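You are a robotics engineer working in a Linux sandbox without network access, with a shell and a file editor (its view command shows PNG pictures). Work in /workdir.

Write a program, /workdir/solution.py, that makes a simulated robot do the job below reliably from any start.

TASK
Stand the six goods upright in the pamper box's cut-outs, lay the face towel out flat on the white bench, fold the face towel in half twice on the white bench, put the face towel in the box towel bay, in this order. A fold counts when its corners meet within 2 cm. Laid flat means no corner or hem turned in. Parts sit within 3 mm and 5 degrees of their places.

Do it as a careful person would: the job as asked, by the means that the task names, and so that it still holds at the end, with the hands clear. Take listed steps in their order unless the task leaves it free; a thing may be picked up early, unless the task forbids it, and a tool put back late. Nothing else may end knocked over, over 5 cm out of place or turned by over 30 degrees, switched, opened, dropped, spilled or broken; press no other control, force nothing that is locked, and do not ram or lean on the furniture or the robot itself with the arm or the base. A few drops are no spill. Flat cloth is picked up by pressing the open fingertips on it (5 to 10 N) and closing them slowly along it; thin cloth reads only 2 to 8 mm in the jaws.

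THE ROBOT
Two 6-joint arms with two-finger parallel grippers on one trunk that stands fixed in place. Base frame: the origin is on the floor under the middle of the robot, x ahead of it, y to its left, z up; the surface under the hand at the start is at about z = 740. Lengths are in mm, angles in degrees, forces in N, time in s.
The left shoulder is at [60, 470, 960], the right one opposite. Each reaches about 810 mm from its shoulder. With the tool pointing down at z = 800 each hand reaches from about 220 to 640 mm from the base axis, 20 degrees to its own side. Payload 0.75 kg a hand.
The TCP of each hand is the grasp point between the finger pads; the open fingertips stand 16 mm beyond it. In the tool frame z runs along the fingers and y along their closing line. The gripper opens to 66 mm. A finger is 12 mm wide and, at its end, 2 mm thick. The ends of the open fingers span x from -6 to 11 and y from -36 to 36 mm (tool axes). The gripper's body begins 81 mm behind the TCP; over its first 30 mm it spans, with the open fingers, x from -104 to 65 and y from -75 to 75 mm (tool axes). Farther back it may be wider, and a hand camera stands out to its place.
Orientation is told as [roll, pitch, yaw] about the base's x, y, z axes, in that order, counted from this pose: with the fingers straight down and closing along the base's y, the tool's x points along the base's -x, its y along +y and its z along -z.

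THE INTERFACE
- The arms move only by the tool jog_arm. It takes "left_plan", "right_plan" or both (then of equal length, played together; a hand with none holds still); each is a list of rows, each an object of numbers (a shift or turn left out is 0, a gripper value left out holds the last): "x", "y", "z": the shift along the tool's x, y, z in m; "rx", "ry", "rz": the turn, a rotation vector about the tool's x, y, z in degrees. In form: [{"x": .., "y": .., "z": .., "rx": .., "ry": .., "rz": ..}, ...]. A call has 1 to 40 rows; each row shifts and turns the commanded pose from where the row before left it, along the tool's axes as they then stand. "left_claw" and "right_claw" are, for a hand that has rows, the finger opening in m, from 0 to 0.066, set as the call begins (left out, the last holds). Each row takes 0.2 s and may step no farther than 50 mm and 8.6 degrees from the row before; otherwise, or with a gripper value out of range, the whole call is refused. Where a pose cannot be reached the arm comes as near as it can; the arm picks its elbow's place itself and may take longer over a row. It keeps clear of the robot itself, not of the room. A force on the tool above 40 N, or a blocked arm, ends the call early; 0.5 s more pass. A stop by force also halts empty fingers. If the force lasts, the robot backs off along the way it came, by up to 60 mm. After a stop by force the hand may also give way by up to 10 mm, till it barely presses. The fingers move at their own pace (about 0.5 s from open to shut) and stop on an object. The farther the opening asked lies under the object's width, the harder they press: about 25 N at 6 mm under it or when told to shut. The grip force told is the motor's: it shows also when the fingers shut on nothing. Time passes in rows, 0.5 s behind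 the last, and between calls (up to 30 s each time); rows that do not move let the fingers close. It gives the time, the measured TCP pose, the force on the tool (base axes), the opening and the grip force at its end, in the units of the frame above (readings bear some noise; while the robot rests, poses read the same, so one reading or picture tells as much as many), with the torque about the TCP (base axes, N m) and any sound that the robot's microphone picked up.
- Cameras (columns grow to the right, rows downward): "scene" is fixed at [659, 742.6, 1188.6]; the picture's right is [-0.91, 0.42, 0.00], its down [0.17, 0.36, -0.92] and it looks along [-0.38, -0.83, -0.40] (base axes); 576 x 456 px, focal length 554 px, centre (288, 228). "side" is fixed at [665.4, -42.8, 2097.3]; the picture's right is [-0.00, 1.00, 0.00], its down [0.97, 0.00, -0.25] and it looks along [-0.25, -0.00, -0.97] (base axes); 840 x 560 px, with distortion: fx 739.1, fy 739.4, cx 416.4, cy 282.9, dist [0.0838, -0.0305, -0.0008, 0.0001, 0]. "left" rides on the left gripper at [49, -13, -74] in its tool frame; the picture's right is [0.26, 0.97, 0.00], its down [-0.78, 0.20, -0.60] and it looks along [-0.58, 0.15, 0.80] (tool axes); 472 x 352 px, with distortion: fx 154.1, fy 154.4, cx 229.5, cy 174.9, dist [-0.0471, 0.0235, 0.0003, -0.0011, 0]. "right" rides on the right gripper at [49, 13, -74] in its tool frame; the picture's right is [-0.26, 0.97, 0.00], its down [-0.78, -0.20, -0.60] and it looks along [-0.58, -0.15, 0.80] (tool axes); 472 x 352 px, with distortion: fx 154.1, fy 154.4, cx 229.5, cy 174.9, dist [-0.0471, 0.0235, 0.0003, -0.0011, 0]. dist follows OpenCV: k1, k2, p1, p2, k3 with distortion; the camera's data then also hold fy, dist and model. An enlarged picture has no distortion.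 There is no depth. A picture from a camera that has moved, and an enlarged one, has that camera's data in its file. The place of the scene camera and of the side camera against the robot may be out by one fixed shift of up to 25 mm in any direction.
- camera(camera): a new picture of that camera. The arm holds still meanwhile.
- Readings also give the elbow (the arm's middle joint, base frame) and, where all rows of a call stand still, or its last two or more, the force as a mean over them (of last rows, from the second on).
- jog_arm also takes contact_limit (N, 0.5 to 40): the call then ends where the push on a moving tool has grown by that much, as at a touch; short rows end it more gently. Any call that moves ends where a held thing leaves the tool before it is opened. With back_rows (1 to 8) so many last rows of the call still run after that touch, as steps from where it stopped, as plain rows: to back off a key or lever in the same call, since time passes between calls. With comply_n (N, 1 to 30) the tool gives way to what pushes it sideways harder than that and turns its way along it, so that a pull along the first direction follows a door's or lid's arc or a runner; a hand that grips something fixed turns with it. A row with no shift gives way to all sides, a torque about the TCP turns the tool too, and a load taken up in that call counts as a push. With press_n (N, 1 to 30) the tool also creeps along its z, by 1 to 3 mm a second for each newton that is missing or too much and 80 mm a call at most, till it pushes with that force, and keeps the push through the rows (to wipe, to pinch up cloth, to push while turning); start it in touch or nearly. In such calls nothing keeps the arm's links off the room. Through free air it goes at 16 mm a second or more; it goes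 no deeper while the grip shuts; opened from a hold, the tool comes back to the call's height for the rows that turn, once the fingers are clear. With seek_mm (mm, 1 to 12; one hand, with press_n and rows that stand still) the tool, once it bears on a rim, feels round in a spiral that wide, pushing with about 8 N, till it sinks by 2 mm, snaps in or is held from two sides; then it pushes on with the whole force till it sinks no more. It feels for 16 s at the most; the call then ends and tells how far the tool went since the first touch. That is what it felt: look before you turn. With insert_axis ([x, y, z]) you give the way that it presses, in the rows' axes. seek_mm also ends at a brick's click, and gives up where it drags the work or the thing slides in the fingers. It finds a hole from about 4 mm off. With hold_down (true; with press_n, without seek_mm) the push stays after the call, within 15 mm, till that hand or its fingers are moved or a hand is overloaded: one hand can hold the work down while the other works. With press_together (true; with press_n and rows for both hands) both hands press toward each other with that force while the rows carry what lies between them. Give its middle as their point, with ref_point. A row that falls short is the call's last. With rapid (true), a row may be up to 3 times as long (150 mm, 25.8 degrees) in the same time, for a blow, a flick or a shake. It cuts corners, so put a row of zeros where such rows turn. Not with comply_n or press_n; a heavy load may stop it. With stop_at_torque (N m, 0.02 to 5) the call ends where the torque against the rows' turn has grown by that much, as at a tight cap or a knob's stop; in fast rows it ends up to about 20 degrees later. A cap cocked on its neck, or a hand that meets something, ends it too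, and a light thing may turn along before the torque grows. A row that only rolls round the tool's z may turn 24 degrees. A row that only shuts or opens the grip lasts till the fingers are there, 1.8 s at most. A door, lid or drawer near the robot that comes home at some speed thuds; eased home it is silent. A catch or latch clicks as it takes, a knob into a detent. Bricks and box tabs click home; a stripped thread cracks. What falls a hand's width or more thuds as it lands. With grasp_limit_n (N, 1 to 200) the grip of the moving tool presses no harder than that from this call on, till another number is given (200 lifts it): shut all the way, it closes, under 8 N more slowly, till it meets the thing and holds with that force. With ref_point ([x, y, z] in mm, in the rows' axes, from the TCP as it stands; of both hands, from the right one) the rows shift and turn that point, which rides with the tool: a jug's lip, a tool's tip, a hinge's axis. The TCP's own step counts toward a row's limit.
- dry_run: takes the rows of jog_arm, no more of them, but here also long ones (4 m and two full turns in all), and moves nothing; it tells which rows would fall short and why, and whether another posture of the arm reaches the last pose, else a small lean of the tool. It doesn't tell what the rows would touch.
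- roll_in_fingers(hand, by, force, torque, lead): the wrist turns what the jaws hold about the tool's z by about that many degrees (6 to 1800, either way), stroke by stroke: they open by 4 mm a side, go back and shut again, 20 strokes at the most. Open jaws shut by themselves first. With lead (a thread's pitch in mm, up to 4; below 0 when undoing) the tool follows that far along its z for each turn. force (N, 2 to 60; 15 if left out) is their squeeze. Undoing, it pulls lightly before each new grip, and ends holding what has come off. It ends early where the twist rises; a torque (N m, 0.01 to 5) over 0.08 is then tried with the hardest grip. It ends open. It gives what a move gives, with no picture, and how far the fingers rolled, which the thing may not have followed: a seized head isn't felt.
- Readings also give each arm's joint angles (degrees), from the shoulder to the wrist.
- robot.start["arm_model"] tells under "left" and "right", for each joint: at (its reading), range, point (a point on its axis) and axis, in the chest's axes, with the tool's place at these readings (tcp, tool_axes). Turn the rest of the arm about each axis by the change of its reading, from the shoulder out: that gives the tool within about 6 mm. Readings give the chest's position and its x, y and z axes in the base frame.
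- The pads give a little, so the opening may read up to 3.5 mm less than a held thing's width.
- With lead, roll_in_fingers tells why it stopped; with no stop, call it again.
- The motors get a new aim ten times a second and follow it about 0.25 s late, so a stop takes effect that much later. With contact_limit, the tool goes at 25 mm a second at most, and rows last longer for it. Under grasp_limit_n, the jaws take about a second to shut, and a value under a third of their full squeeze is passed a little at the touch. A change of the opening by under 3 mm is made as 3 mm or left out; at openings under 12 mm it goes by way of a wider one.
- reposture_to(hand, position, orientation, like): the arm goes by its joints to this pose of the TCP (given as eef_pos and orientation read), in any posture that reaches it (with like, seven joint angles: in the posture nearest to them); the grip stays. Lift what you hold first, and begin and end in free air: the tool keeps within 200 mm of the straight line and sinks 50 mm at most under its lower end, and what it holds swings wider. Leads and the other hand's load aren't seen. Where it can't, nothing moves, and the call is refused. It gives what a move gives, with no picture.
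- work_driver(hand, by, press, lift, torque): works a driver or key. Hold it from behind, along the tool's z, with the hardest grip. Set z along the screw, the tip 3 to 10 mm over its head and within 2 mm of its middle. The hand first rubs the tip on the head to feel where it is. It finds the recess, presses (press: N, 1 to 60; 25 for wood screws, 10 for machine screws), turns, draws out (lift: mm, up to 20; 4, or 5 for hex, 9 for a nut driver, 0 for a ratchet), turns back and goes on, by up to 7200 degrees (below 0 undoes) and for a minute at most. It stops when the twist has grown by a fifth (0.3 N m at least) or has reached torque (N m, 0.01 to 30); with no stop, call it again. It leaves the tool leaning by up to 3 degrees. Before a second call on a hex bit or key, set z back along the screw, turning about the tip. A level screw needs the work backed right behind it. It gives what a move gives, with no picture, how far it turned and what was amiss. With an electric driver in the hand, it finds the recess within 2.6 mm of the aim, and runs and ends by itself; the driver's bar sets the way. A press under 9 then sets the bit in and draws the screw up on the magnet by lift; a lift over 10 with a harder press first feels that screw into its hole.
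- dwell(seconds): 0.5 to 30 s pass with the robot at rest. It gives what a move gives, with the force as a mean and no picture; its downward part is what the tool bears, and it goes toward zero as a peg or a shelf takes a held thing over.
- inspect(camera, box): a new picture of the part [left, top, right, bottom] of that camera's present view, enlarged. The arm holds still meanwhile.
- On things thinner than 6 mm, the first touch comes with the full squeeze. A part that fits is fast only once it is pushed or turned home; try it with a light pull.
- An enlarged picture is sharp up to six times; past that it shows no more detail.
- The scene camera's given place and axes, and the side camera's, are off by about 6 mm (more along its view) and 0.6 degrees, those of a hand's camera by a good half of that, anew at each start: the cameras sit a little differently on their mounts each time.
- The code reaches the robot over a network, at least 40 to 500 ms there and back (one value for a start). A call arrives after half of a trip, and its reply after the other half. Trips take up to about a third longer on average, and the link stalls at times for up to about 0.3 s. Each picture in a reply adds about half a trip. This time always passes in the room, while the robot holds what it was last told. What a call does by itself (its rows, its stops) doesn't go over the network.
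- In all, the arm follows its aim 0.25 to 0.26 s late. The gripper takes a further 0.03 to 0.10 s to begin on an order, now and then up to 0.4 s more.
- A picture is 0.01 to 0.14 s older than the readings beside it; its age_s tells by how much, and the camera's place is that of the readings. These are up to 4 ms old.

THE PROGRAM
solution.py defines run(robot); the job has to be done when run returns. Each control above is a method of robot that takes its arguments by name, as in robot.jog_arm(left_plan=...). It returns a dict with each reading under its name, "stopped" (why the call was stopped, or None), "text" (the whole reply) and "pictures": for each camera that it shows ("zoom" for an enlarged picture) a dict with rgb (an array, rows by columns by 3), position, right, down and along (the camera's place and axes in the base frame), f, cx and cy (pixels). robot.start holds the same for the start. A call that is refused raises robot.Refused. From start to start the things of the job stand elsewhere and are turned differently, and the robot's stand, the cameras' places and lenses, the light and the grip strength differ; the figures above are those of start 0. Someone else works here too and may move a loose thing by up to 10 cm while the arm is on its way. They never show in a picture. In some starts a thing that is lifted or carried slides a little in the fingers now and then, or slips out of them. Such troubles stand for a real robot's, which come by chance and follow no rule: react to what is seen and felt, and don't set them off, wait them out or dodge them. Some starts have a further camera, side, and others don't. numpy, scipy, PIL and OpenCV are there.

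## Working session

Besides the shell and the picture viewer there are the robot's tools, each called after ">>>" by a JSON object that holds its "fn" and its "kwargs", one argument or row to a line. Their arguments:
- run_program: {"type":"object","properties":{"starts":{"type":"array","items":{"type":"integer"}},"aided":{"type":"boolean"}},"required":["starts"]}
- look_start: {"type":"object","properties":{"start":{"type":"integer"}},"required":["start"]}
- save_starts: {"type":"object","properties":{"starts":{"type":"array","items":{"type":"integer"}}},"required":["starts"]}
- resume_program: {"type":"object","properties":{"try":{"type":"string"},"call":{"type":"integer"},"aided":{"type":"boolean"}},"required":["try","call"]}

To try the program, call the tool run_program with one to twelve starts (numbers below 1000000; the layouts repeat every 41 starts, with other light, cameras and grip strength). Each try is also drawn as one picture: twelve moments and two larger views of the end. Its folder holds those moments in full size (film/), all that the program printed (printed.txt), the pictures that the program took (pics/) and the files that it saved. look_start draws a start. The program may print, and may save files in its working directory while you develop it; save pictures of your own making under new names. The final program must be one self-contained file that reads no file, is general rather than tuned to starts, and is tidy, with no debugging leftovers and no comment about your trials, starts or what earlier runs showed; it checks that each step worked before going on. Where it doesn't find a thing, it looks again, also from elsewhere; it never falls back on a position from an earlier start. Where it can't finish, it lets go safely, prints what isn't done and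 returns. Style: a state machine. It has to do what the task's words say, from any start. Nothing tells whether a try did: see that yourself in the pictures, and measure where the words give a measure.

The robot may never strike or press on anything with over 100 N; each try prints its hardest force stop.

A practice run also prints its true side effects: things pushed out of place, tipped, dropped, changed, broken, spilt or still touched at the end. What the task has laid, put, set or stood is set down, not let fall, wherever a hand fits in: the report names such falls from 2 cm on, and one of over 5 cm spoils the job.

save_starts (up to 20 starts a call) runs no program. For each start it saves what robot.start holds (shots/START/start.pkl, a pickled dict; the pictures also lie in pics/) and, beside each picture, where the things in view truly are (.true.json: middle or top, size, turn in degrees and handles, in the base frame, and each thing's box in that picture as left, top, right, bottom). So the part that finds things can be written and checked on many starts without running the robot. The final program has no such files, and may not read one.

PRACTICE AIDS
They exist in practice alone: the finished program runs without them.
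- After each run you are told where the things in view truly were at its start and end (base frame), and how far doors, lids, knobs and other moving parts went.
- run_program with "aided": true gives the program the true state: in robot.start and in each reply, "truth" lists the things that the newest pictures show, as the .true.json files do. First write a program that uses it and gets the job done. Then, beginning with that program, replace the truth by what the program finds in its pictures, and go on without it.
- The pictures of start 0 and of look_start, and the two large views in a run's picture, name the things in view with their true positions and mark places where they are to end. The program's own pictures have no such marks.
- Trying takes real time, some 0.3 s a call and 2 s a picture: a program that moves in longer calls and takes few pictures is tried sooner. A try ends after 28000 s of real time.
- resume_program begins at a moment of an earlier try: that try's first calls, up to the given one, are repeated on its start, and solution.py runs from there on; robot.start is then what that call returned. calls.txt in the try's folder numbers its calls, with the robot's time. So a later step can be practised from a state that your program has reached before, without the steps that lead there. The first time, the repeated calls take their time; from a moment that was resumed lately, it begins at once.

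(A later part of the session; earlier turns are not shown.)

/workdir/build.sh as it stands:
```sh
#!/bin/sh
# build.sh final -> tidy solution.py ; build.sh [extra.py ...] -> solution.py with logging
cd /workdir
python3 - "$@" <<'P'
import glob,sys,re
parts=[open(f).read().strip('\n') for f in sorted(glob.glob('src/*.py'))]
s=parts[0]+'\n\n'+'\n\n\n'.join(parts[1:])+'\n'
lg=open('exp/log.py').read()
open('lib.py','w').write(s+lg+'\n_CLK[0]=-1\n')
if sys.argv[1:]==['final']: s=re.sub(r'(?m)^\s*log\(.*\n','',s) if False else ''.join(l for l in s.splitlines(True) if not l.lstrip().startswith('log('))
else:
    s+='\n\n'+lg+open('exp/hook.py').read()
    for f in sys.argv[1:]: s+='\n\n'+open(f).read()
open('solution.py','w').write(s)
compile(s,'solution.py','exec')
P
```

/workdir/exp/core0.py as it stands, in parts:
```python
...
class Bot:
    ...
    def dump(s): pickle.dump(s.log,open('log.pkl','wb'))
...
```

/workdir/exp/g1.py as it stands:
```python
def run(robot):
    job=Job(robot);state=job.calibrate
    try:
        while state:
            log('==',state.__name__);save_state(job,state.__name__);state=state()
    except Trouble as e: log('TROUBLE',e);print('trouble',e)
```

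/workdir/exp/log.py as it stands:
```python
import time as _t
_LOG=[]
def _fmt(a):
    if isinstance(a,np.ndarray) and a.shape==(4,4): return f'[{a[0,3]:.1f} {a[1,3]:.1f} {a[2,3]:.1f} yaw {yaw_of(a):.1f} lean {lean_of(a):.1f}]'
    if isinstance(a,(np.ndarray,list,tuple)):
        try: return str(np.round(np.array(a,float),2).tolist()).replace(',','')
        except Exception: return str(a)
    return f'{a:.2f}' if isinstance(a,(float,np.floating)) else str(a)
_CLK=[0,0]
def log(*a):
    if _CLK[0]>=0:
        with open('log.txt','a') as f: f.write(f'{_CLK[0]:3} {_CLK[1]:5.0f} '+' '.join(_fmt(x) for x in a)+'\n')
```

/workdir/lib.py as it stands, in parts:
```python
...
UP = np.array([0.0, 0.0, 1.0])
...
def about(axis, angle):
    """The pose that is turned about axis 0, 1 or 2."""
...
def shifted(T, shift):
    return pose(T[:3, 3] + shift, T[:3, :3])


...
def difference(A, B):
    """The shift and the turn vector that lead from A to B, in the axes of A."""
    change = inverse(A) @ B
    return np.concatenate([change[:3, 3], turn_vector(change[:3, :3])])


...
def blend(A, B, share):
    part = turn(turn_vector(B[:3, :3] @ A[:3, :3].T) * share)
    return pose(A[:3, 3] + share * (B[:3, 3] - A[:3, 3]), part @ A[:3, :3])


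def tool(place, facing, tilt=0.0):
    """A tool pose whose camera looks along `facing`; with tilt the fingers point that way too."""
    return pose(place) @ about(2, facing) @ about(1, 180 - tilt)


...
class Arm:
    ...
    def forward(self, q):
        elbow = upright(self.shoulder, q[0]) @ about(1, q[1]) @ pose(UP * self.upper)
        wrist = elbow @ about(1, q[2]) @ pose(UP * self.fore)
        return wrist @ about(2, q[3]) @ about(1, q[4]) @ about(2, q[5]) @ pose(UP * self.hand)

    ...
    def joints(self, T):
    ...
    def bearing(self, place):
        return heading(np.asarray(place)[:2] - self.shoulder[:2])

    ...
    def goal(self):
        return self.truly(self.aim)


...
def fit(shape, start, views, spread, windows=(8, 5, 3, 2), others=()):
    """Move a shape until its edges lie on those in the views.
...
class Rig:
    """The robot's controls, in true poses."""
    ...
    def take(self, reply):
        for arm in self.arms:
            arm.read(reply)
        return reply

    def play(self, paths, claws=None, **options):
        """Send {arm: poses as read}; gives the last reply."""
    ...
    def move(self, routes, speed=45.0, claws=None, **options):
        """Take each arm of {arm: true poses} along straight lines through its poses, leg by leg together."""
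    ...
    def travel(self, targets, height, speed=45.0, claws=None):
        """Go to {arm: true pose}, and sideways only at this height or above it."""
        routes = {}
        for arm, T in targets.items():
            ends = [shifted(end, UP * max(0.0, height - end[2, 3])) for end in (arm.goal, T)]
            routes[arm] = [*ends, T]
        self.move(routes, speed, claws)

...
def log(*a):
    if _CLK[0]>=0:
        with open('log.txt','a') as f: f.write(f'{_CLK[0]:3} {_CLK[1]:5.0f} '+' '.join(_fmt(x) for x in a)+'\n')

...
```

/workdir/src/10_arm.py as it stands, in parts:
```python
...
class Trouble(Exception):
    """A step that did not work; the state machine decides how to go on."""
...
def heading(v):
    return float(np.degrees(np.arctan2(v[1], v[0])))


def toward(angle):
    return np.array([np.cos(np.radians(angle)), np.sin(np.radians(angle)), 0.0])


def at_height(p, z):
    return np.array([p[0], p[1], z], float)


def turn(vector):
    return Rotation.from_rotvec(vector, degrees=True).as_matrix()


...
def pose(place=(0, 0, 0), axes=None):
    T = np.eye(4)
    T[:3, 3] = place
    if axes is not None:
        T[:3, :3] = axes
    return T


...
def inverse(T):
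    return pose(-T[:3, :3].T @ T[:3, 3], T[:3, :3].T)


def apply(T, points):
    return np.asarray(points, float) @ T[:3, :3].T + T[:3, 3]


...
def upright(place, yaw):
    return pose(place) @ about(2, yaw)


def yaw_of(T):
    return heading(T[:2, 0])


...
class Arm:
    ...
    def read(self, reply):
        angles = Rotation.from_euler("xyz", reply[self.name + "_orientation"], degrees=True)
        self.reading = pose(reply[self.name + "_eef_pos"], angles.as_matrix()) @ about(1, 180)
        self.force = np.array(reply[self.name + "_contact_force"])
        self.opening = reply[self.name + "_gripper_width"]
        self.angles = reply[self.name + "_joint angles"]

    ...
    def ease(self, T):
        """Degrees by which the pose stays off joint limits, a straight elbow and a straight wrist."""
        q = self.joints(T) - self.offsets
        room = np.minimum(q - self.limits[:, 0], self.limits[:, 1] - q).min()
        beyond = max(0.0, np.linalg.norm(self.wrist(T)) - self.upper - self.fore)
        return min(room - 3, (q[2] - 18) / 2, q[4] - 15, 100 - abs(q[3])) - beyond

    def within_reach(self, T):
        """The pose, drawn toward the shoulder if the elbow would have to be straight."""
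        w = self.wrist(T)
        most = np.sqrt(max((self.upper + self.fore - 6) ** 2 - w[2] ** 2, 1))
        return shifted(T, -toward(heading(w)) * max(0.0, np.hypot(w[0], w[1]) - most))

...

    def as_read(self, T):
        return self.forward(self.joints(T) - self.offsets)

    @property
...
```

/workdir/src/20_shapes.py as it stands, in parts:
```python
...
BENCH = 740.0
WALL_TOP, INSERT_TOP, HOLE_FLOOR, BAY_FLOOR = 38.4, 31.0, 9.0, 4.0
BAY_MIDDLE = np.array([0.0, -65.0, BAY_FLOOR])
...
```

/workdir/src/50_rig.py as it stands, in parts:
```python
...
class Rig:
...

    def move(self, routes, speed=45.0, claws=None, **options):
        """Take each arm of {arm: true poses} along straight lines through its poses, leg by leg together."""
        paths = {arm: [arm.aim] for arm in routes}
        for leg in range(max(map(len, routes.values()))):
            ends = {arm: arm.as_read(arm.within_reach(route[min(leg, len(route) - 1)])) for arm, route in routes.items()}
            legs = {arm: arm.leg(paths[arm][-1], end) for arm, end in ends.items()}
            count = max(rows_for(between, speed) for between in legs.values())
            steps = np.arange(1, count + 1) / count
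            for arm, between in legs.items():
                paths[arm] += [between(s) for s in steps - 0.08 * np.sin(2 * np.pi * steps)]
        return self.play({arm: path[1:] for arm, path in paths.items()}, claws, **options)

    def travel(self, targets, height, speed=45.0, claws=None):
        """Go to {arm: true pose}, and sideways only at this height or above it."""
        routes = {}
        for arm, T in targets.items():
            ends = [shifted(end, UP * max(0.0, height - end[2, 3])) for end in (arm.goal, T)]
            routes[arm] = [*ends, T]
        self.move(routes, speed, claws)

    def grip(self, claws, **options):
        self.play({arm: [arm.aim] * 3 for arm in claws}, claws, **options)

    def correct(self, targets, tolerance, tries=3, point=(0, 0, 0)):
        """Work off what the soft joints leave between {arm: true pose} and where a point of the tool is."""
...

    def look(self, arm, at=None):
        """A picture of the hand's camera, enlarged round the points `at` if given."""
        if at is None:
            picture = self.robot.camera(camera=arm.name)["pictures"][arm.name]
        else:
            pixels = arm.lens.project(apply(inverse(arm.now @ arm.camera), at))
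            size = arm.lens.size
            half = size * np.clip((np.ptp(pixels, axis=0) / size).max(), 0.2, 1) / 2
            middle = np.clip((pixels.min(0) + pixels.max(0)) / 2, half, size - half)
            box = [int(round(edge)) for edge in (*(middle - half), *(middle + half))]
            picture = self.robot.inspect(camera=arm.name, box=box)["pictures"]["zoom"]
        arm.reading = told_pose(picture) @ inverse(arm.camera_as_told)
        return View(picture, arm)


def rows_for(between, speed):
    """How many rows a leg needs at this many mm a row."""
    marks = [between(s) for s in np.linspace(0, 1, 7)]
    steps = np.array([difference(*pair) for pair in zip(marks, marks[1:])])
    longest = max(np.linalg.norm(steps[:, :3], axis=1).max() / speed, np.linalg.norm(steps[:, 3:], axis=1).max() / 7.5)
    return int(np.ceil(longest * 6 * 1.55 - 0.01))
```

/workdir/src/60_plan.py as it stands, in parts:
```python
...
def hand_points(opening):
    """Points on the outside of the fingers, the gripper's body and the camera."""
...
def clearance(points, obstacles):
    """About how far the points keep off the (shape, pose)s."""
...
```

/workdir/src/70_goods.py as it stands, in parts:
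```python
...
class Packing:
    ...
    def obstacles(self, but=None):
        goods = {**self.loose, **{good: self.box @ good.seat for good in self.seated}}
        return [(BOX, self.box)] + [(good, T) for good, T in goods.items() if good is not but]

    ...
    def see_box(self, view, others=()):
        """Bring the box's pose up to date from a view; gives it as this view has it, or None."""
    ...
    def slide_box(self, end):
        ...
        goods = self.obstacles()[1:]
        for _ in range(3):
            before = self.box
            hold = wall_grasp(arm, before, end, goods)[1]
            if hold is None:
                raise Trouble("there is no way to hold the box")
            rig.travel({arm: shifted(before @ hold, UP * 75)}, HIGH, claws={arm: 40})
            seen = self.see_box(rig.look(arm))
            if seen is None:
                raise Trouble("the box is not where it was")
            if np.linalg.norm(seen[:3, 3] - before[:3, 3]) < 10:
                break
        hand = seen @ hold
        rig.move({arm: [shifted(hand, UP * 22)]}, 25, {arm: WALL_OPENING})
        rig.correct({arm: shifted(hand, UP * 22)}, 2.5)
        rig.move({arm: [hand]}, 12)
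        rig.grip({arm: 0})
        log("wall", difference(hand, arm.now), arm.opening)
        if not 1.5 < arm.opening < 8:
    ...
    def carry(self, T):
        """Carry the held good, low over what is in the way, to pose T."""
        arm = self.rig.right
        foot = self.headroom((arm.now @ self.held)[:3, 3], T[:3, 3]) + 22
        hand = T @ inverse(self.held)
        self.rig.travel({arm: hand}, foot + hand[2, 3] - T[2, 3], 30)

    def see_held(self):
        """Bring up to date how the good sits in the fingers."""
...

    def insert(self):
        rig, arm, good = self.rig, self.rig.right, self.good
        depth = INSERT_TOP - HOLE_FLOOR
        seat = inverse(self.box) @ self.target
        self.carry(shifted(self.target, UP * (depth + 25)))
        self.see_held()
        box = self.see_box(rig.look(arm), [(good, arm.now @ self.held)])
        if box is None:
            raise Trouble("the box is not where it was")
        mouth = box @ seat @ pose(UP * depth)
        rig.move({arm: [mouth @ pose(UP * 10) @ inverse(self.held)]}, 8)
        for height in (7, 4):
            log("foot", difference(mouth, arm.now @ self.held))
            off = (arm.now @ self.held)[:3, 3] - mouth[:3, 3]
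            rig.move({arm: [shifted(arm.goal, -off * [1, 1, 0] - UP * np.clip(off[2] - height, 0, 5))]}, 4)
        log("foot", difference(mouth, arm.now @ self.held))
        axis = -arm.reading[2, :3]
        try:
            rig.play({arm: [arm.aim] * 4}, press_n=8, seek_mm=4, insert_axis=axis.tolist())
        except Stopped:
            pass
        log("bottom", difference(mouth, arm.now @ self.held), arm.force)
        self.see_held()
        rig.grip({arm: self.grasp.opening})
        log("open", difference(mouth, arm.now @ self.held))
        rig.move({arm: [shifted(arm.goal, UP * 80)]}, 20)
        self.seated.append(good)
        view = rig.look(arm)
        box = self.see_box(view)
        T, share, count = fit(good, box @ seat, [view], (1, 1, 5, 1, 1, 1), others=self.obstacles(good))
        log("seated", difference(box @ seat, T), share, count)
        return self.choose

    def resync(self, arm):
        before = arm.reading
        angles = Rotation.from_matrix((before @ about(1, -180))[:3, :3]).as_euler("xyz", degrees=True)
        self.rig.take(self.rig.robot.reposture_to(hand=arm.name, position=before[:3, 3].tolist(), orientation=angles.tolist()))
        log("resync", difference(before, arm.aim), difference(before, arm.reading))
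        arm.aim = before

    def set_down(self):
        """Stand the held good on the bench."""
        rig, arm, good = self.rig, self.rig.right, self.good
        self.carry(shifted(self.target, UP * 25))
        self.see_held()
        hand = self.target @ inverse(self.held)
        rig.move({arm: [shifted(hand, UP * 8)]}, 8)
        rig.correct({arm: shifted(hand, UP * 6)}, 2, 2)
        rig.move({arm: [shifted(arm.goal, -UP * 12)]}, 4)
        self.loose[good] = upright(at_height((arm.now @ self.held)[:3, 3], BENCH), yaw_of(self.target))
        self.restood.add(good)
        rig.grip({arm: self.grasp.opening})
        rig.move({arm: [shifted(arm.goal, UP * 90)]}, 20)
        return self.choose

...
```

```bash
cd /workdir && cat > exp/e6.py <<'E'
def run(robot):
    rig=Rig(robot);arm=rig.right
    T=tool([500,-100,930],38,20);rig.travel({arm:T},950)
    rig.move({arm:[shifted(T,-UP*30)]},10)
    q0=arm.joints(arm.aim);q=q0.copy()
    for j,st in((0,.06),(2,.08),(3,.15),(4,.12),(5,.2)):
        out=[];r0=arm.joints(arm.reading);oth=0
        for s in [1]*9+[-1]*12+[1]*3:
            q[j]+=s*st;rig.play({arm:[arm.forward(q)]});d=arm.joints(arm.reading)-r0
            out.append(round(d[j],2));oth=np.maximum(oth,abs(d))
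        log('joint',j,st,'e0',q0[j]-r0[j],out,oth)
    for k in range(6):
        r0=arm.joints(arm.reading);q[1]+=.5;a=arm.forward(q);rig.play({arm:[blend(arm.aim,a,.5),a]});log('drop',arm.joints(arm.reading)-r0,q-arm.joints(arm.reading))
    before=arm.reading
    angles=Rotation.from_matrix((before@about(1,-180))[:3,:3]).as_euler('xyz',degrees=True)
    r=rig.take(rig.robot.reposture_to(hand=arm.name,position=before[:3,3].tolist(),orientation=angles.tolist()));log('repost',difference(before,arm.reading),r['text'][-300:]);arm.aim=before
    rig.play({arm:[arm.aim]*2});log(difference(before,arm.reading))
    for d in (5,10,-10):
        try: rig.move({arm:[shifted(arm.goal,UP*d)]},10,contact_limit=0.5);log('no stop',d)
        except Stopped: pass
        log(difference(before,arm.reading))
    r=rig.robot.dry_run(right_plan=[dict(x=0.0)]);log(r['text'])
    r=rig.robot.dry_run(right_plan=[dict(z=0.9)]);log(r['text'])
E
./build.sh exp/e6.py
```

```text
(no output)
```

>>> {"fn": "run_program", "kwargs": {
  "starts": [5,8]
}}

```text
start 5: the program ran to its end; ended at 125 s after 135 calls; force stops 0; side effects: none; picture: runs/016_start5/film.png
truly, at the start (base frame, mm): pamper box middle [464.0, -1.0, 760.0], turned -87.0 degrees; lip balm middle [507.0, -383.0, 773.0], turned 5.0 degrees; guest soap middle [393.0, -423.0, 764.0], turned -166.0 degrees; salts tube middle [324.0, -238.0, 784.0], turned -110.0 degrees; butter tin middle [355.0, -163.0, 761.0], turned -119.0 degrees; bath oil bottle middle [658.0, -205.0, 781.0], turned -142.0 degrees; beeswax candle middle [376.0, -356.0, 764.0], turned -78.0 degrees; face towel middle [394.0, 273.0, 763.0], its own corners [[468.0, 318.0, 752.0], [416.0, 238.0, 743.0], [464.0, 256.0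, 743.0], [292.0, 358.0, 743.0]], 22% lying open; white bench top [590.0, 60.0, 740.0], turned -90.0 degrees; box towel bay top [400.0, -4.0, 744.0], turned -87.0 degrees
truly, at the end (base frame, mm): pamper box middle [464.0, -1.0, 760.0], turned -87.0 degrees; lip balm middle [507.0, -383.0, 773.0], turned 5.0 degrees; guest soap middle [393.0, -423.0, 764.0], turned -166.0 degrees; salts tube middle [324.0, -238.0, 784.0], turned -110.0 degrees; butter tin middle [355.0, -163.0, 761.0], turned -119.0 degrees; bath oil bottle middle [658.0, -205.0, 781.0], turned -142.0 degrees; beeswax candle middle [376.0, -356.0, 764.0], turned -78.0 degrees; face towel middle [394.0, 273.0, 763.0], its own corners [[468.0, 318.0, 752.0], [416.0, 238.0, 743.0], [464.0, 256.0, 743.0], [292.0, 358.0, 743.0]], 22% lying open; white bench top [590.0, 60.0, 740.0], turned -90.0 degrees; box towel bay top [400.0, -4.0, 744.0], turned -87.0 degrees

start 8: the program ran to its end; ended at 115 s after 135 calls; force stops 0; side effects: none; picture: runs/016_start8/film.png
truly, at the start (base frame, mm): pamper box middle [474.0, -78.0, 760.0], turned -82.0 degrees; lip balm middle [486.0, -422.0, 773.0], turned 49.0 degrees; guest soap middle [663.0, -289.0, 764.0], turned 147.0 degrees; salts tube middle [286.0, -436.0, 784.0], turned -45.0 degrees; butter tin middle [377.0, -262.0, 761.0], turned -143.0 degrees; bath oil bottle middle [475.0, -325.0, 781.0], turned -140.0 degrees; beeswax candle middle [560.0, -409.0, 764.0], turned 61.0 degrees; face towel middle [373.0, 201.0, 763.0], its own corners [[449.0, 217.0, 749.0], [386.0, 157.0, 742.0], [443.0, 166.0, 743.0], [289.0, 297.0, 743.0]], 22% lying open; white bench top [540.0, 10.0, 740.0], turned -90.0 degrees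; box towel bay top [410.0, -87.0, 744.0], turned -82.0 degrees
truly, at the end (base frame, mm): pamper box middle [474.0, -78.0, 760.0], turned -82.0 degrees; lip balm middle [486.0, -422.0, 773.0], turned 49.0 degrees; guest soap middle [663.0, -289.0, 764.0], turned 147.0 degrees; salts tube middle [286.0, -436.0, 784.0], turned -45.0 degrees; butter tin middle [377.0, -262.0, 761.0], turned -143.0 degrees; bath oil bottle middle [475.0, -325.0, 781.0], turned -140.0 degrees; beeswax candle middle [560.0, -409.0, 764.0], turned 61.0 degrees; face towel middle [373.0, 201.0, 763.0], its own corners [[449.0, 217.0, 749.0], [386.0, 157.0, 742.0], [443.0, 166.0, 743.0], [289.0, 297.0, 743.0]], 22% lying open; white bench top [540.0, 10.0, 740.0], turned -90.0 degrees; box towel bay top [410.0, -87.0, 744.0], turned -82.0 degrees
```

```bash
cd /workdir && cut -c1-700 runs/016_start5/log.txt; head -12 runs/016_start8/log.txt
```

```text
 26    26 joint 0 0.06 e0 -0.00 [-0.03 -0.02 -0.02 0.09 0.08 0.08 0.22 0.23 0.31 0.33 0.33 0.34 0.33 0.33 0.33 0.3 0.29 0.15 0.06 0.06 -0.18 -0.17 -0.16 -0.15] [0.34 0.54 0.15 0.26 0.24 0.76]
 50    48 joint 2 0.08 e0 0.22 [0.08 0.38 0.29 0.29 0.29 0.29 0.38 0.63 0.71 0.88 0.89 0.92 0.84 0.81 0.47 0.1 0.07 -0.16 -0.25 -0.31 -0.29 -0.26 -0.18 -0.02] [0.15 0.14 0.92 0.17 0.55 0.25]
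 74    69 joint 3 0.15 e0 -0.09 [0.27 0.19 0.19 0.85 0.85 0.85 0.84 0.86 1.41 1.4 0.96 0.96 1.06 0.92 0.93 0.01 0.01 0.01 0.01 0.06 0.06 0.07 -0.07 -0.07] [0.04 0.11 0.16 1.41 0.63 0.45]
 98    91 joint 4 0.12 e0 -0.22 [0.0 -0.06 0.15 0.12 0.39 0.57 0.57 0.58 1.51 1.61 1.03 0.98 0.71 0.68 0.83 0.41 0.39 0.37 0.31 0.31 -0.03 -0.18 -0.21 -0.23] [0.09 0.09 0.46 0.32 1.61 0.37]
122   113 joint 5 0.20 e0 0.38 [0.1 0.7 0.6 0.6 1.1 1.09 1.89 1.88 1.68 1.69 1.67 1.67 1.11 1.03 1.0 0.98 0.85 0.58 0.43 0.01 -0.13 -0.14 -0.14 -0.14] [0.05 0.07 0.31 0.56 0.46 1.89]
123   114 drop [-0.03 -0.02 0.06 0.09 -0.04 0.3] [0.07 0.26 0.17 -0.09 -0.33 0.22]
124   115 drop [0.03 0.54 -0.04 -0.11 -0.0 0.1] [0.04 0.22 0.21 0.02 -0.33 0.12]
125   116 drop [-0.0 0.49 0.04 0.02 -0.13 -0.0] [0.04 0.23 0.17 0.0 -0.2 0.12]
126   117 drop [-0.02 0.49 -0.02 0.03 0.03 -0.03] [0.07 0.24 0.19 -0.03 -0.23 0.15]
127   118 drop [0.04 0.5 -0.09 -0.12 -0.01 0.11] [0.03 0.24 0.28 0.09 -0.22 0.04]
128   120 drop [-0.03 0.48 0.04 0.24 -0.03 -0.07] [0.05 0.26 0.24 -0.15 -0.19 0.11]
129   120 repost [2.31 0.16 3.99 -0.0 0.5 -0.0] [0.9, -0.2, 3.7]
right_wrist_torque: [0.11, -0.1, -0.03]
right_gripper_width: 66.0
right_grip_force: 0.0
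right_joint angles: [40.3, 37.7, 0.0, 71.9, -0.9, 53.6, 2.7]
right_elbow: [235.9, -320.9, 1161.0]
chest position: [0.0, 0.1, 960.0]
chest axes: [[1.0, 0.0, 0.0], [0.0, 1.0, 0.0], [0.0, 0.0, 1.0]]
130   122 [2.7 0.13 4.29 -0.0 0.5 -0.0]
131   123 STOPPED stopped in row 1 (right hand): the force on the tool changed by as much as was asked; the commanded pose now lies on the row's line, as far along as the tool got
131   123 [4.38 -0.14 4.29 0.1 1.0 -0.0]
132   124 STOPPED stopped in row 2 (right hand): the force on the tool changed by as much as was asked; the commanded pose now lies on the row's line, as far along as the tool got
132   124 [5.53 -0.06 4.35 0.17 1.3 -0.1]
133   125 STOPPED stopped in row 2 (right hand): the force on the tool changed by as much as was asked; the commanded pose now lies on the row's line, as far along as the tool got
133   125 [4.97 -0.21 4.32 0.14 1.2 -0.19]
134   125 every row is in reach
135   125 right hand would fall short: row 1 (row 1: joint 2 at its end (1 is at the shoulder); short by 699.0 mm and 0.0 degrees; no clear posture reaches the last pose from here)
 26    24 joint 0 0.06 e0 -0.16 [0.0 -0.01 -0.02 -0.0 -0.0 0.06 0.06 0.12 0.12 0.12 0.1 0.1 0.12 0.12 0.12 0.11 0.12 0.02 -0.02 -0.1 -0.19 -0.21 -0.21 -0.21] [0.21 0.26 0.36 0.14 0.42 0.43]
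 50    44 joint 2 0.08 e0 0.14 [-0.1 0.02 0.11 0.32 0.36 0.4 0.37 0.29 0.32 0.36 0.37 0.47 0.42 0.3 0.3 0.25 0.32 0.14 -0.05 -0.14 -0.03 -0.15 -0.16 -0.11] [0.04 0.18 0.47 0.26 0.31 0.19]
 74    64 joint 3 0.15 e0 0.02 [0.0 0.29 0.43 0.43 0.63 0.91 0.91 1.12 1.12 1.11 1.21 1.21 0.92 0.93 0.63 0.63 0.62 -0.17 -0.17 -0.17 -0.16 -0.16 -0.16 -0.16] [0.05 0.15 0.1 1.21 0.23 0.19]
 98    84 joint 4 0.12 e0 -0.21 [0.0 -0.01 0.5 0.53 0.54 0.55 0.54 0.52 1.22 1.04 1.08 1.09 0.71 0.75 0.79 0.52 0.53 0.18 0.18 0.0 0.0 -0.01 -0.01 -0.01] [0.05 0.07 0.14 0.2 1.22 0.28]
122   104 joint 5 0.20 e0 0.01 [0.0 0.2 0.2 0.2 0.29 0.29 1.13 1.13 1.13 1.13 1.13 1.1 0.93 0.95 0.94 0.65 0.46 0.34 0.16 0.16 -0.01 -0.01 -0.02 -0.01] [0.03 0.08 0.23 0.32 0.27 1.13]
123   105 drop [0.0 0.06 -0.1 -0.0 0.04 0.0] [0.01 0.17 0.22 -0.02 -0.19 0.02]
124   106 drop [0.01 0.41 0.13 0.01 -0.23 0.01] [0.0 0.26 0.09 -0.03 0.05 0.01]
125   107 drop [0.02 0.33 -0.04 0.01 0.01 0.02] [-0.01 0.43 0.13 -0.04 0.04 -0.0]
126   108 drop [-0.03 0.72 -0.05 0.04 0.02 -0.04] [0.01 0.2 0.18 -0.08 0.02 0.04]
127   109 drop [-0.01 0.41 0.06 -0.19 -0.06 0.01] [0.02 0.29 0.12 0.11 0.09 0.02]
128   110 drop [-0.01 0.53 0.07 -0.01 0.0 0.1] [0.03 0.26 0.05 0.11 0.08 -0.08]
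129   111 repost [1.72 0.44 3.65 0.0 0.4 -0.0] 0.7, -0.4, 1.2]
```

```bash
cd /workdir && python3 - <<'E'
s=open('/workdir/src/20_shapes.py').read()
s=s.replace("38.4, 31.0, 9.0, 4.0","38.4, 31.0, 14.0, 4.0")
open('/workdir/src/20_shapes.py','w').write(s)

s=open('/workdir/src/50_rig.py').read()
a=s.index("    def move(self");b=s.index("    def travel(")
s=s[:a]+'''    def move(self, routes, speed=45.0, claws=None, lead=None, **options):
        """Take each arm of {arm: true poses} along straight lines through its poses, leg by leg together.

        With `lead`, the joints are told to keep as far ahead as they now are, and the shoulder by
        that many degrees more, which presses the hand down.
        """
        paths = {arm: [arm.aim] for arm in routes}
        ahead = {arm: np.zeros(6) if lead is None else arm.lag + [0, lead, 0, 0, 0, 0] for arm in routes}
        for leg in range(max(map(len, routes.values()))):
            ends = {arm: arm.as_read(route[min(leg, len(route) - 1)], ahead[arm]) for arm, route in routes.items()}
            legs = {arm: arm.leg(paths[arm][-1], end) for arm, end in ends.items()}
            count = max(rows_for(between, speed) for between in legs.values())
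            steps = np.arange(1, count + 1) / count
            for arm, between in legs.items():
                paths[arm] += [between(s) for s in steps - 0.08 * np.sin(2 * np.pi * steps)]
        return self.play({arm: path[1:] for arm, path in paths.items()}, claws, **options)

'''+s[b:]
s=s.replace("    def look(self",'''    def press(self, arms, rows, claws=None, **options):
        """A call in which the robot feels its own way, so that its aim is only roughly known after it."""
        try:
            self.play({arm: [arm.aim] * rows for arm in arms}, claws, **options)
        except Stopped:
            pass
        for arm in arms:
            arm.aim = arm.reading

    def resync(self, *arms):
        """Tell the arms, which are in free air, their aims anew."""
        for arm in arms:
            aim = arm.forward(arm.joints(arm.reading))
            angles = Rotation.from_matrix((aim @ about(1, -180))[:3, :3]).as_euler("xyz", degrees=True)
            self.take(self.robot.reposture_to(hand=arm.name, position=aim[:3, 3].tolist(), orientation=angles.tolist()))
            arm.aim = aim

    def look(self''')
s=s.replace("    return int(np.ceil(longest * 6 * 1.55 - 0.01))","    return int(np.ceil(longest * 6 * 1.55 - 0.01))")
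open('/workdir/src/50_rig.py','w').write(s)

s=open('/workdir/src/10_arm.py').read()
s=s.replace('''    def as_read(self, T):
        return self.forward(self.joints(T) - self.offsets)
''','''    def as_read(self, T, ahead=0.0):
        return self.within_reach(self.forward(self.joints(self.within_reach(T)) - self.offsets + ahead))

    @property
    def lag(self):
        return (self.joints(self.aim) - self.joints(self.reading)).clip(-3, 3)
''')
open('/workdir/src/10_arm.py','w').write(s)

s=open('/workdir/src/60_plan.py').read()
s+='''

def tilted_entry(arm, good, mouth, held, obstacles):
    """How to dip the good's foot into its cut-out with one side first: its pose, and the way to the wall."""
    if good.period in (90, 180):
        size = np.ptp(good.outline, axis=0)
        ways = [(np.sign(corner), np.sign(corner) * 4 / size) for corner in good.outline]
    else:
        closing = heading(inverse(held)[:2, 1])
        ways = [(toward(closing + a)[:2], toward(closing + a)[:2] * max(0.16, 2.6 / good.radius))
                for a in ((30, -30, 150, -150) if good.period else (0, 180))]
    options = []
    for way, slope in ways:
        low = pose([*max(good.outline, key=lambda corner: corner @ slope), 0])
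        entry = mouth @ low @ pose(axes=turn(np.degrees([-slope[1], slope[0], 0]))) @ inverse(low)
        hand = entry @ inverse(held)
        room = clearance(apply(hand, hand_points(round(arm.opening))), obstacles)
        options.append((min(room, 8) + min(arm.ease(hand), 8), entry, mouth[:3, :2] @ way))
    return max(options, key=first)[1:]
'''
open('/workdir/src/60_plan.py','w').write(s)

s=open('/workdir/src/70_goods.py').read()
a=s.index("    def insert(self)");b=s.index("    def set_down(self)")
s=s[:a]+'''    def insert(self):
        """Dip the held good's foot into its cut-out, slide it to the wall, set it upright and lower it."""
        rig, arm, good = self.rig, self.rig.right, self.good
        depth = INSERT_TOP - HOLE_FLOOR
        seat = inverse(self.box) @ self.target
        self.carry(shifted(self.target, UP * (depth + 22)))
        for attempt in range(5):
            self.see_held()
            box = self.see_box(rig.look(arm), [(good, arm.now @ self.held)])
            if box is None:
                raise Trouble("the box is not where it was")
            mouth = upright(apply(box @ seat, UP * depth), yaw_of(box @ seat))
            entry, way = tilted_entry(arm, good, mouth, self.held, self.obstacles())
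            back = inverse(self.held)
            hover = shifted(entry, UP * 7 - 3 * way) @ back
            rig.move({arm: [shifted(hover, UP * 6), hover]}, 10)
            rig.correct({arm: hover}, 1.5, 2, self.held[:3, 3])
            log("hover", difference(hover @ self.held, arm.now @ self.held))
            rig.move({arm: [shifted(entry, -UP * 3 - 3 * way) @ back]}, 4, lead=0.3)
            log("dipped", difference(shifted(entry, -3 * way), arm.now @ self.held))
            rig.move({arm: [shifted(arm.goal, 8 * way)]}, 3)
            log("wall", difference(entry, arm.now @ self.held))
            rig.move({arm: [shifted(mouth, -UP * 7 + 2 * way) @ back]}, 3, lead=0.0)
            off = difference(mouth, arm.now @ self.held)
            log("upright", attempt, good.name, off)
            if off[2] < -3.5:
                rig.move({arm: [upright(at_height((arm.now @ self.held)[:3, 3], mouth[2, 3] - depth), yaw_of(mouth)) @ back]}, 4, lead=0.3)
                off = difference(mouth, arm.now @ self.held)
                log("bottom", good.name, off)
                if off[2] < 4 - depth:
                    break
            rig.move({arm: [shifted(arm.now, UP * (25 - off[2]))]}, 8)
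        else:
            raise Trouble(f"the {good.name} does not go into its cut-out")
        self.see_held()
        rig.grip({arm: self.grasp.opening})
        rig.move({arm: [shifted(arm.goal, UP * 80)]}, 20)
        self.seated.append(good)
        self.held = None
        view = rig.look(arm)
        box = self.see_box(view)
        T, share, count = fit(good, box @ seat, [view], (1, 1, 5, 1, 1, 1), others=self.obstacles(good))
        log("seated", good.name, difference(box @ seat, T), share, count)
        return self.choose

'''+s[b:]
s=s.replace('''                if seen is None:
                    raise Trouble(f"the {good.name} is not where it was")
''','''                if seen is None:
                    return self.survey
''')
open('/workdir/src/70_goods.py','w').write(s)
E
./build.sh exp/g1.py
```

```text
(no output)
```

>>> {"fn": "run_program", "kwargs": {
  "starts": [5,4,8]
}}

```text
start 5: the program ran to its end; ended at 250 s after 151 calls; force stops 0; side effects: gift candle is still touched; picture: runs/017_start5/film.png
truly, at the start (base frame, mm): pamper box middle [464.0, -1.0, 760.0], turned -87.0 degrees; lip balm middle [507.0, -383.0, 773.0], turned 5.0 degrees; guest soap middle [393.0, -423.0, 764.0], turned -166.0 degrees; salts tube middle [324.0, -238.0, 784.0], turned -110.0 degrees; butter tin middle [355.0, -163.0, 761.0], turned -119.0 degrees; bath oil bottle middle [658.0, -205.0, 781.0], turned -142.0 degrees; beeswax candle middle [376.0, -356.0, 764.0], turned -78.0 degrees; face towel middle [394.0, 273.0, 763.0], its own corners [[468.0, 318.0, 752.0], [416.0, 238.0, 743.0], [464.0, 256.0, 743.0], [292.0, 358.0, 743.0]], 22% lying open; white bench top [590.0, 60.0, 740.0], turned -90.0 degrees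; box towel bay top [400.0, -4.0, 744.0], turned -87.0 degrees
truly, at the end (base frame, mm): pamper box middle [404.0, -76.0, 760.0], turned -86.0 degrees; lip balm middle [507.0, -383.0, 773.0], turned 5.0 degrees; guest soap middle [393.0, -423.0, 764.0], turned -166.0 degrees; salts tube middle [324.0, -238.0, 784.0], turned -110.0 degrees; butter tin middle [525.0, -6.0, 775.0], turned 170.0 degrees; bath oil bottle middle [658.0, -205.0, 781.0], turned -142.0 degrees; beeswax candle middle [530.0, -125.0, 805.0], turned -86.0 degrees; face towel middle [394.0, 273.0, 763.0], its own corners [[468.0, 318.0, 752.0], [416.0, 238.0, 743.0], [464.0, 256.0, 743.0], [292.0, 358.0, 743.0]], 22% lying open; white bench top [590.0, 60.0, 740.0], turned -90.0 degrees; box towel bay top [339.0, -81.0, 744.0], turned -86.0 degrees
trouble the beeswax candle does not go into its cut-out

start 4: the program ran to its end; ended at 207 s after 131 calls; force stops 0; side effects: gift candle is still touched; picture: runs/017_start4/film.png
truly, at the start (base frame, mm): pamper box middle [449.0, -92.0, 760.0], turned -83.0 degrees; lip balm middle [232.0, -186.0, 773.0], turned 138.0 degrees; guest soap middle [407.0, -486.0, 764.0], turned -143.0 degrees; salts tube middle [445.0, -289.0, 784.0], turned 47.0 degrees; butter tin middle [658.0, -370.0, 761.0], turned 170.0 degrees; bath oil bottle middle [322.0, -346.0, 781.0], turned 32.0 degrees; beeswax candle middle [435.0, -405.0, 764.0], turned -100.0 degrees; face towel middle [442.0, 225.0, 764.0], its own corners [[518.0, 259.0, 751.0], [459.0, 185.0, 743.0], [515.0, 202.0, 743.0], [343.0, 317.0, 743.0]], 23% lying open; white bench top [540.0, -40.0, 740.0], turned -90.0 degrees; box towel bay top [385.0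, -100.0, 744.0], turned -83.0 degrees
truly, at the end (base frame, mm): pamper box middle [425.0, -145.0, 760.0], turned -81.0 degrees; lip balm middle [232.0, -186.0, 773.0], turned 138.0 degrees; guest soap middle [407.0, -486.0, 764.0], turned -143.0 degrees; salts tube middle [445.0, -289.0, 784.0], turned 47.0 degrees; butter tin middle [542.0, -65.0, 775.0], turned -168.0 degrees; bath oil bottle middle [322.0, -346.0, 781.0], turned 32.0 degrees; beeswax candle middle [558.0, -181.0, 810.0], turned -80.0 degrees; face towel middle [442.0, 225.0, 764.0], its own corners [[518.0, 259.0, 751.0], [459.0, 185.0, 743.0], [515.0, 202.0, 743.0], [343.0, 317.0, 743.0]], 23% lying open; white bench top [540.0, -40.0, 740.0], turned -90.0 degrees; box towel bay top [361.0, -155.0, 744.0], turned -81.0 degrees
trouble the beeswax candle does not go into its cut-out

start 8: the program ran to its end; ended at 88 s after 58 calls; force stops 0; side effects: none; picture: runs/017_start8/film.png
truly, at the start (base frame, mm): pamper box middle [474.0, -78.0, 760.0], turned -82.0 degrees; lip balm middle [486.0, -422.0, 773.0], turned 49.0 degrees; guest soap middle [663.0, -289.0, 764.0], turned 147.0 degrees; salts tube middle [286.0, -436.0, 784.0], turned -45.0 degrees; butter tin middle [377.0, -262.0, 761.0], turned -143.0 degrees; bath oil bottle middle [475.0, -325.0, 781.0], turned -140.0 degrees; beeswax candle middle [560.0, -409.0, 764.0], turned 61.0 degrees; face towel middle [373.0, 201.0, 763.0], its own corners [[449.0, 217.0, 749.0], [386.0, 157.0, 742.0], [443.0, 166.0, 743.0], [289.0, 297.0, 743.0]], 22% lying open; white bench top [540.0, 10.0, 740.0], turned -90.0 degrees; box towel bay top [410.0, -87.0, 744.0], turned -82.0 degrees
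truly, at the end (base frame, mm): pamper box middle [400.0, -98.0, 760.0], turned -83.0 degrees; lip balm middle [486.0, -422.0, 773.0], turned 49.0 degrees; guest soap middle [663.0, -289.0, 764.0], turned 147.0 degrees; salts tube middle [286.0, -436.0, 784.0], turned -45.0 degrees; butter tin middle [377.0, -262.0, 761.0], turned -145.0 degrees; bath oil bottle middle [475.0, -325.0, 781.0], turned -140.0 degrees; beeswax candle middle [560.0, -409.0, 764.0], turned 61.0 degrees; face towel middle [373.0, 201.0, 763.0], its own corners [[449.0, 217.0, 749.0], [386.0, 157.0, 742.0], [443.0, 166.0, 743.0], [289.0, 297.0, 743.0]], 22% lying open; white bench top [540.0, 10.0, 740.0], turned -90.0 degrees; box towel bay top [335.0, -107.0, 744.0], turned -83.0 degrees
trouble stopped in row 6 (right hand): the held thing left the tool; the commanded pose is now the measured one
```

```bash
cd /workdir && for s in 5 4 8; do echo $s; grep -E 'hover|dipped|wall|upright|bottom|seated|TROU|STOP' runs/017_start$s/log.txt | cut -c1-130; done
```

```text
5
 46    78 wall [1.8 -1.79 -5.93 0.32 0.38 0.07] 3.60
 71   132 wall [0.69 -0.17 -6.07 0.32 0.3 0.12] 3.60
 89   164 hover [0.03 0.71 0.09 -0.06 -0.04 0.06]
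 90   166 dipped [-2.18 1.75 -5.6 -0.09 -0.26 0.13]
 91   168 wall [-3.45 -0.33 -10.44 -0.14 0.39 -0.17]
 92   169 upright 0 butter tin [-0.7 4.5 -7.96 -0.39 0.25 0.16]
 93   171 bottom butter tin [-0.51 5.59 -17.49 0.47 0.17 -0.12]
 97   175 seated butter tin [-0.45 0.25 -0.08 -0.1 -0.99 -0.02] 0.64 118
111   197 hover [-2.2 -0.88 -2.86 -0.37 0.35 -0.04]
112   198 dipped [2.88 1.44 5.01 0.46 -0.73 0.0]
113   200 wall [-0.64 5.43 0.28 0.56 -0.22 -0.1]
114   202 upright 0 beeswax candle [1.85 4.62 5.88 -0.35 -1.26 0.21]
120   208 hover [-2.37 0.01 -1.91 -0.04 0.36 0.04]
121   210 dipped [3.3 -0.76 6.78 0.09 -0.71 -0.19]
122   212 wall [-0.07 3.44 1.39 0.11 -0.31 -0.22]
123   214 upright 1 beeswax candle [2.49 3.84 4.94 -0.56 -1.46 0.39]
129   220 hover [-1.93 0.72 -1.39 -0.21 0.3 -0.2]
130   222 dipped [4.2 1.17 6.52 0.15 -0.93 0.07]
131   223 wall [1.78 4.0 1.88 0.26 -0.63 0.03]
132   226 upright 2 beeswax candle [0.43 5.16 3.09 -0.25 -0.84 0.29]
138   231 hover [-1.51 0.46 -2.43 0.04 0.45 0.21]
139   233 dipped [1.52 0.33 2.41 0.09 -0.53 -0.01]
140   235 wall [-0.76 3.43 0.35 0.0 -0.23 -0.06]
141   237 upright 3 beeswax candle [1.96 5.57 7.16 -0.27 -1.66 0.17]
147   242 hover [-2.37 0.42 -2.45 0.04 0.35 0.19]
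148   244 dipped [3.9 -1.75 5.7 -0.19 -1.05 -0.01]
149   246 wall [-0.19 4.45 0.83 -0.27 -0.47 0.08]
150   248 upright 4 beeswax candle [1.32 4.2 4.91 -0.1 -1.25 0.18]
151   250 TROUBLE the beeswax candle does not go into its cut-out
4
 45    79 wall [0.42 -1.48 1.34 0.66 0.2 -0.34] 3.60
 62   106 hover [1.15 0.09 -2.84 -0.16 -0.18 -0.01]
 63   108 dipped [0.36 1.05 -0.54 0.21 -0.5 0.09]
 64   109 wall [-0.3 6.24 -0.44 0.5 -0.47 0.31]
 65   112 upright 0 butter tin [1.23 7.04 -0.9 -0.39 -0.17 -0.17]
 71   118 hover [1.32 0.32 -1.51 0.02 -0.12 -0.21]
 72   120 dipped [1.25 0.21 0.88 -0.09 -0.53 0.19]
 73   122 wall [-1.16 0.11 -2.71 -0.11 0.12 0.13]
 74   124 upright 1 butter tin [0.91 5.79 -5.02 -0.31 -0.23 -0.17]
 75   126 bottom butter tin [1.14 5.84 -16.87 0.19 -0.17 0.05]
 79   130 seated butter tin [0.23 0.42 -0.13 -0.24 -0.53 0.06] 0.75 138
 91   151 hover [-0.43 0.41 -0.9 0.04 0.06 -0.04]
 92   153 dipped [2.95 -1.12 5.46 -0.15 -0.8 0.15]
 93   154 wall [-1.81 0.85 -0.93 -0.17 -0.15 0.08]
 94   157 upright 0 beeswax candle [1.0 4.42 3.72 -0.47 -0.92 0.13]
100   163 hover [-0.62 0.2 0.2 0.04 0.08 -0.26]
101   165 dipped [2.69 -1.59 5.44 -0.15 -0.84 0.21]
102   166 wall [-1.52 -0.04 -0.94 -0.18 -0.33 -0.19]
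103   169 upright 1 beeswax candle [0.96 5.05 2.8 -0.58 -0.86 0.39]
109   175 hover [0.53 0.29 0.02 -0.03 -0.36 -0.13]
110   177 dipped [1.01 -1.26 5.45 -0.23 -0.57 -0.12]
111   179 wall [-2.01 -0.07 -0.24 -0.25 -0.1 -0.31]
112   181 upright 2 beeswax candle [0.21 4.53 2.09 -0.64 -0.75 0.21]
118   187 hover [-0.21 0.0 -1.57 0.05 -0.14 -0.29]
119   189 dipped [2.36 -0.74 5.6 -0.12 -0.7 -0.03]
120   191 wall [-1.49 2.49 0.64 -0.13 -0.09 0.12]
121   193 upright 3 beeswax candle [0.83 4.0 2.65 -0.65 -0.88 0.3]
127   200 hover [0.33 0.22 -0.03 -0.0 0.12 -0.23]
128   202 dipped [3.06 -1.24 4.59 -0.1 -0.76 0.04]
129   203 wall [-2.61 0.19 -2.5 -0.14 -0.16 -0.26]
130   205 upright 4 beeswax candle [1.48 5.39 5.29 -0.62 -1.02 0.5]
131   207 TROUBLE the beeswax candle does not go into its cut-out
8
 45    69 wall [0.03 0.01 -1.66 -0.04 0.29 0.22] 3.80
 58    88 STOPPED stopped in row 6 (right hand): the held thing left the tool; the commanded pose is now the measured one
 58    88 TROUBLE stopped in row 6 (right hand): the held thing left the tool; the commanded pose is now the measured one
```

```bash
cd /workdir && tail -n 8 runs/017_start8/log.txt; cat > exp/e7.py <<'E'
def run(robot):
    rig=Rig(robot);rng=np.random.default_rng(int(rig.left.reading[0,3]*10));data=[]
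    for k in range(70):
        T={}
        for arm in rig.arms:
            while True:
                p=arm.goal[:3,3]+rng.normal(size=3)*rng.choice([15,40,150])
                t=tool(p,arm.bearing(p)+rng.uniform(-40,40),rng.uniform(-5,40))
                if 260<p[0]<720 and 130<p[1]*arm.side<520 and 880<p[2]<1130 and arm.ease(t)>5: break
            T[arm]=t
        before={a:(a.joints(a.aim),a.joints(a.reading)) for a in rig.arms};sp=rng.choice([10,25,45])
        rig.move({a:[t] for a,t in T.items()},sp)
        for a in rig.arms:
            pre=a.joints(blend(a.forward(before[a][0]),a.aim,.9))
            data.append((a.name,sp,*before[a],pre,a.joints(a.aim),a.joints(a.reading)))
    _pk.dump(data,open('lag.pkl','wb'))
E
./build.sh exp/e7.py
```

```text
 49    75 == pick
 49    75 plan butter tin True 15.58 24 50.00
 51    79 close butter tin [0.5 -1.21 0.0 0.0 0.0 -8.0] 0.82
 56    85 at grasp [-0.07 -0.06 0.44 0.03 -0.06 -0.14]
 57    86 gripped 48.60 50.00
 57    86 == insert
 58    88 STOPPED stopped in row 6 (right hand): the held thing left the tool; the commanded pose is now the measured one
 58    88 TROUBLE stopped in row 6 (right hand): the held thing left the tool; the commanded pose is now the measured one
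```

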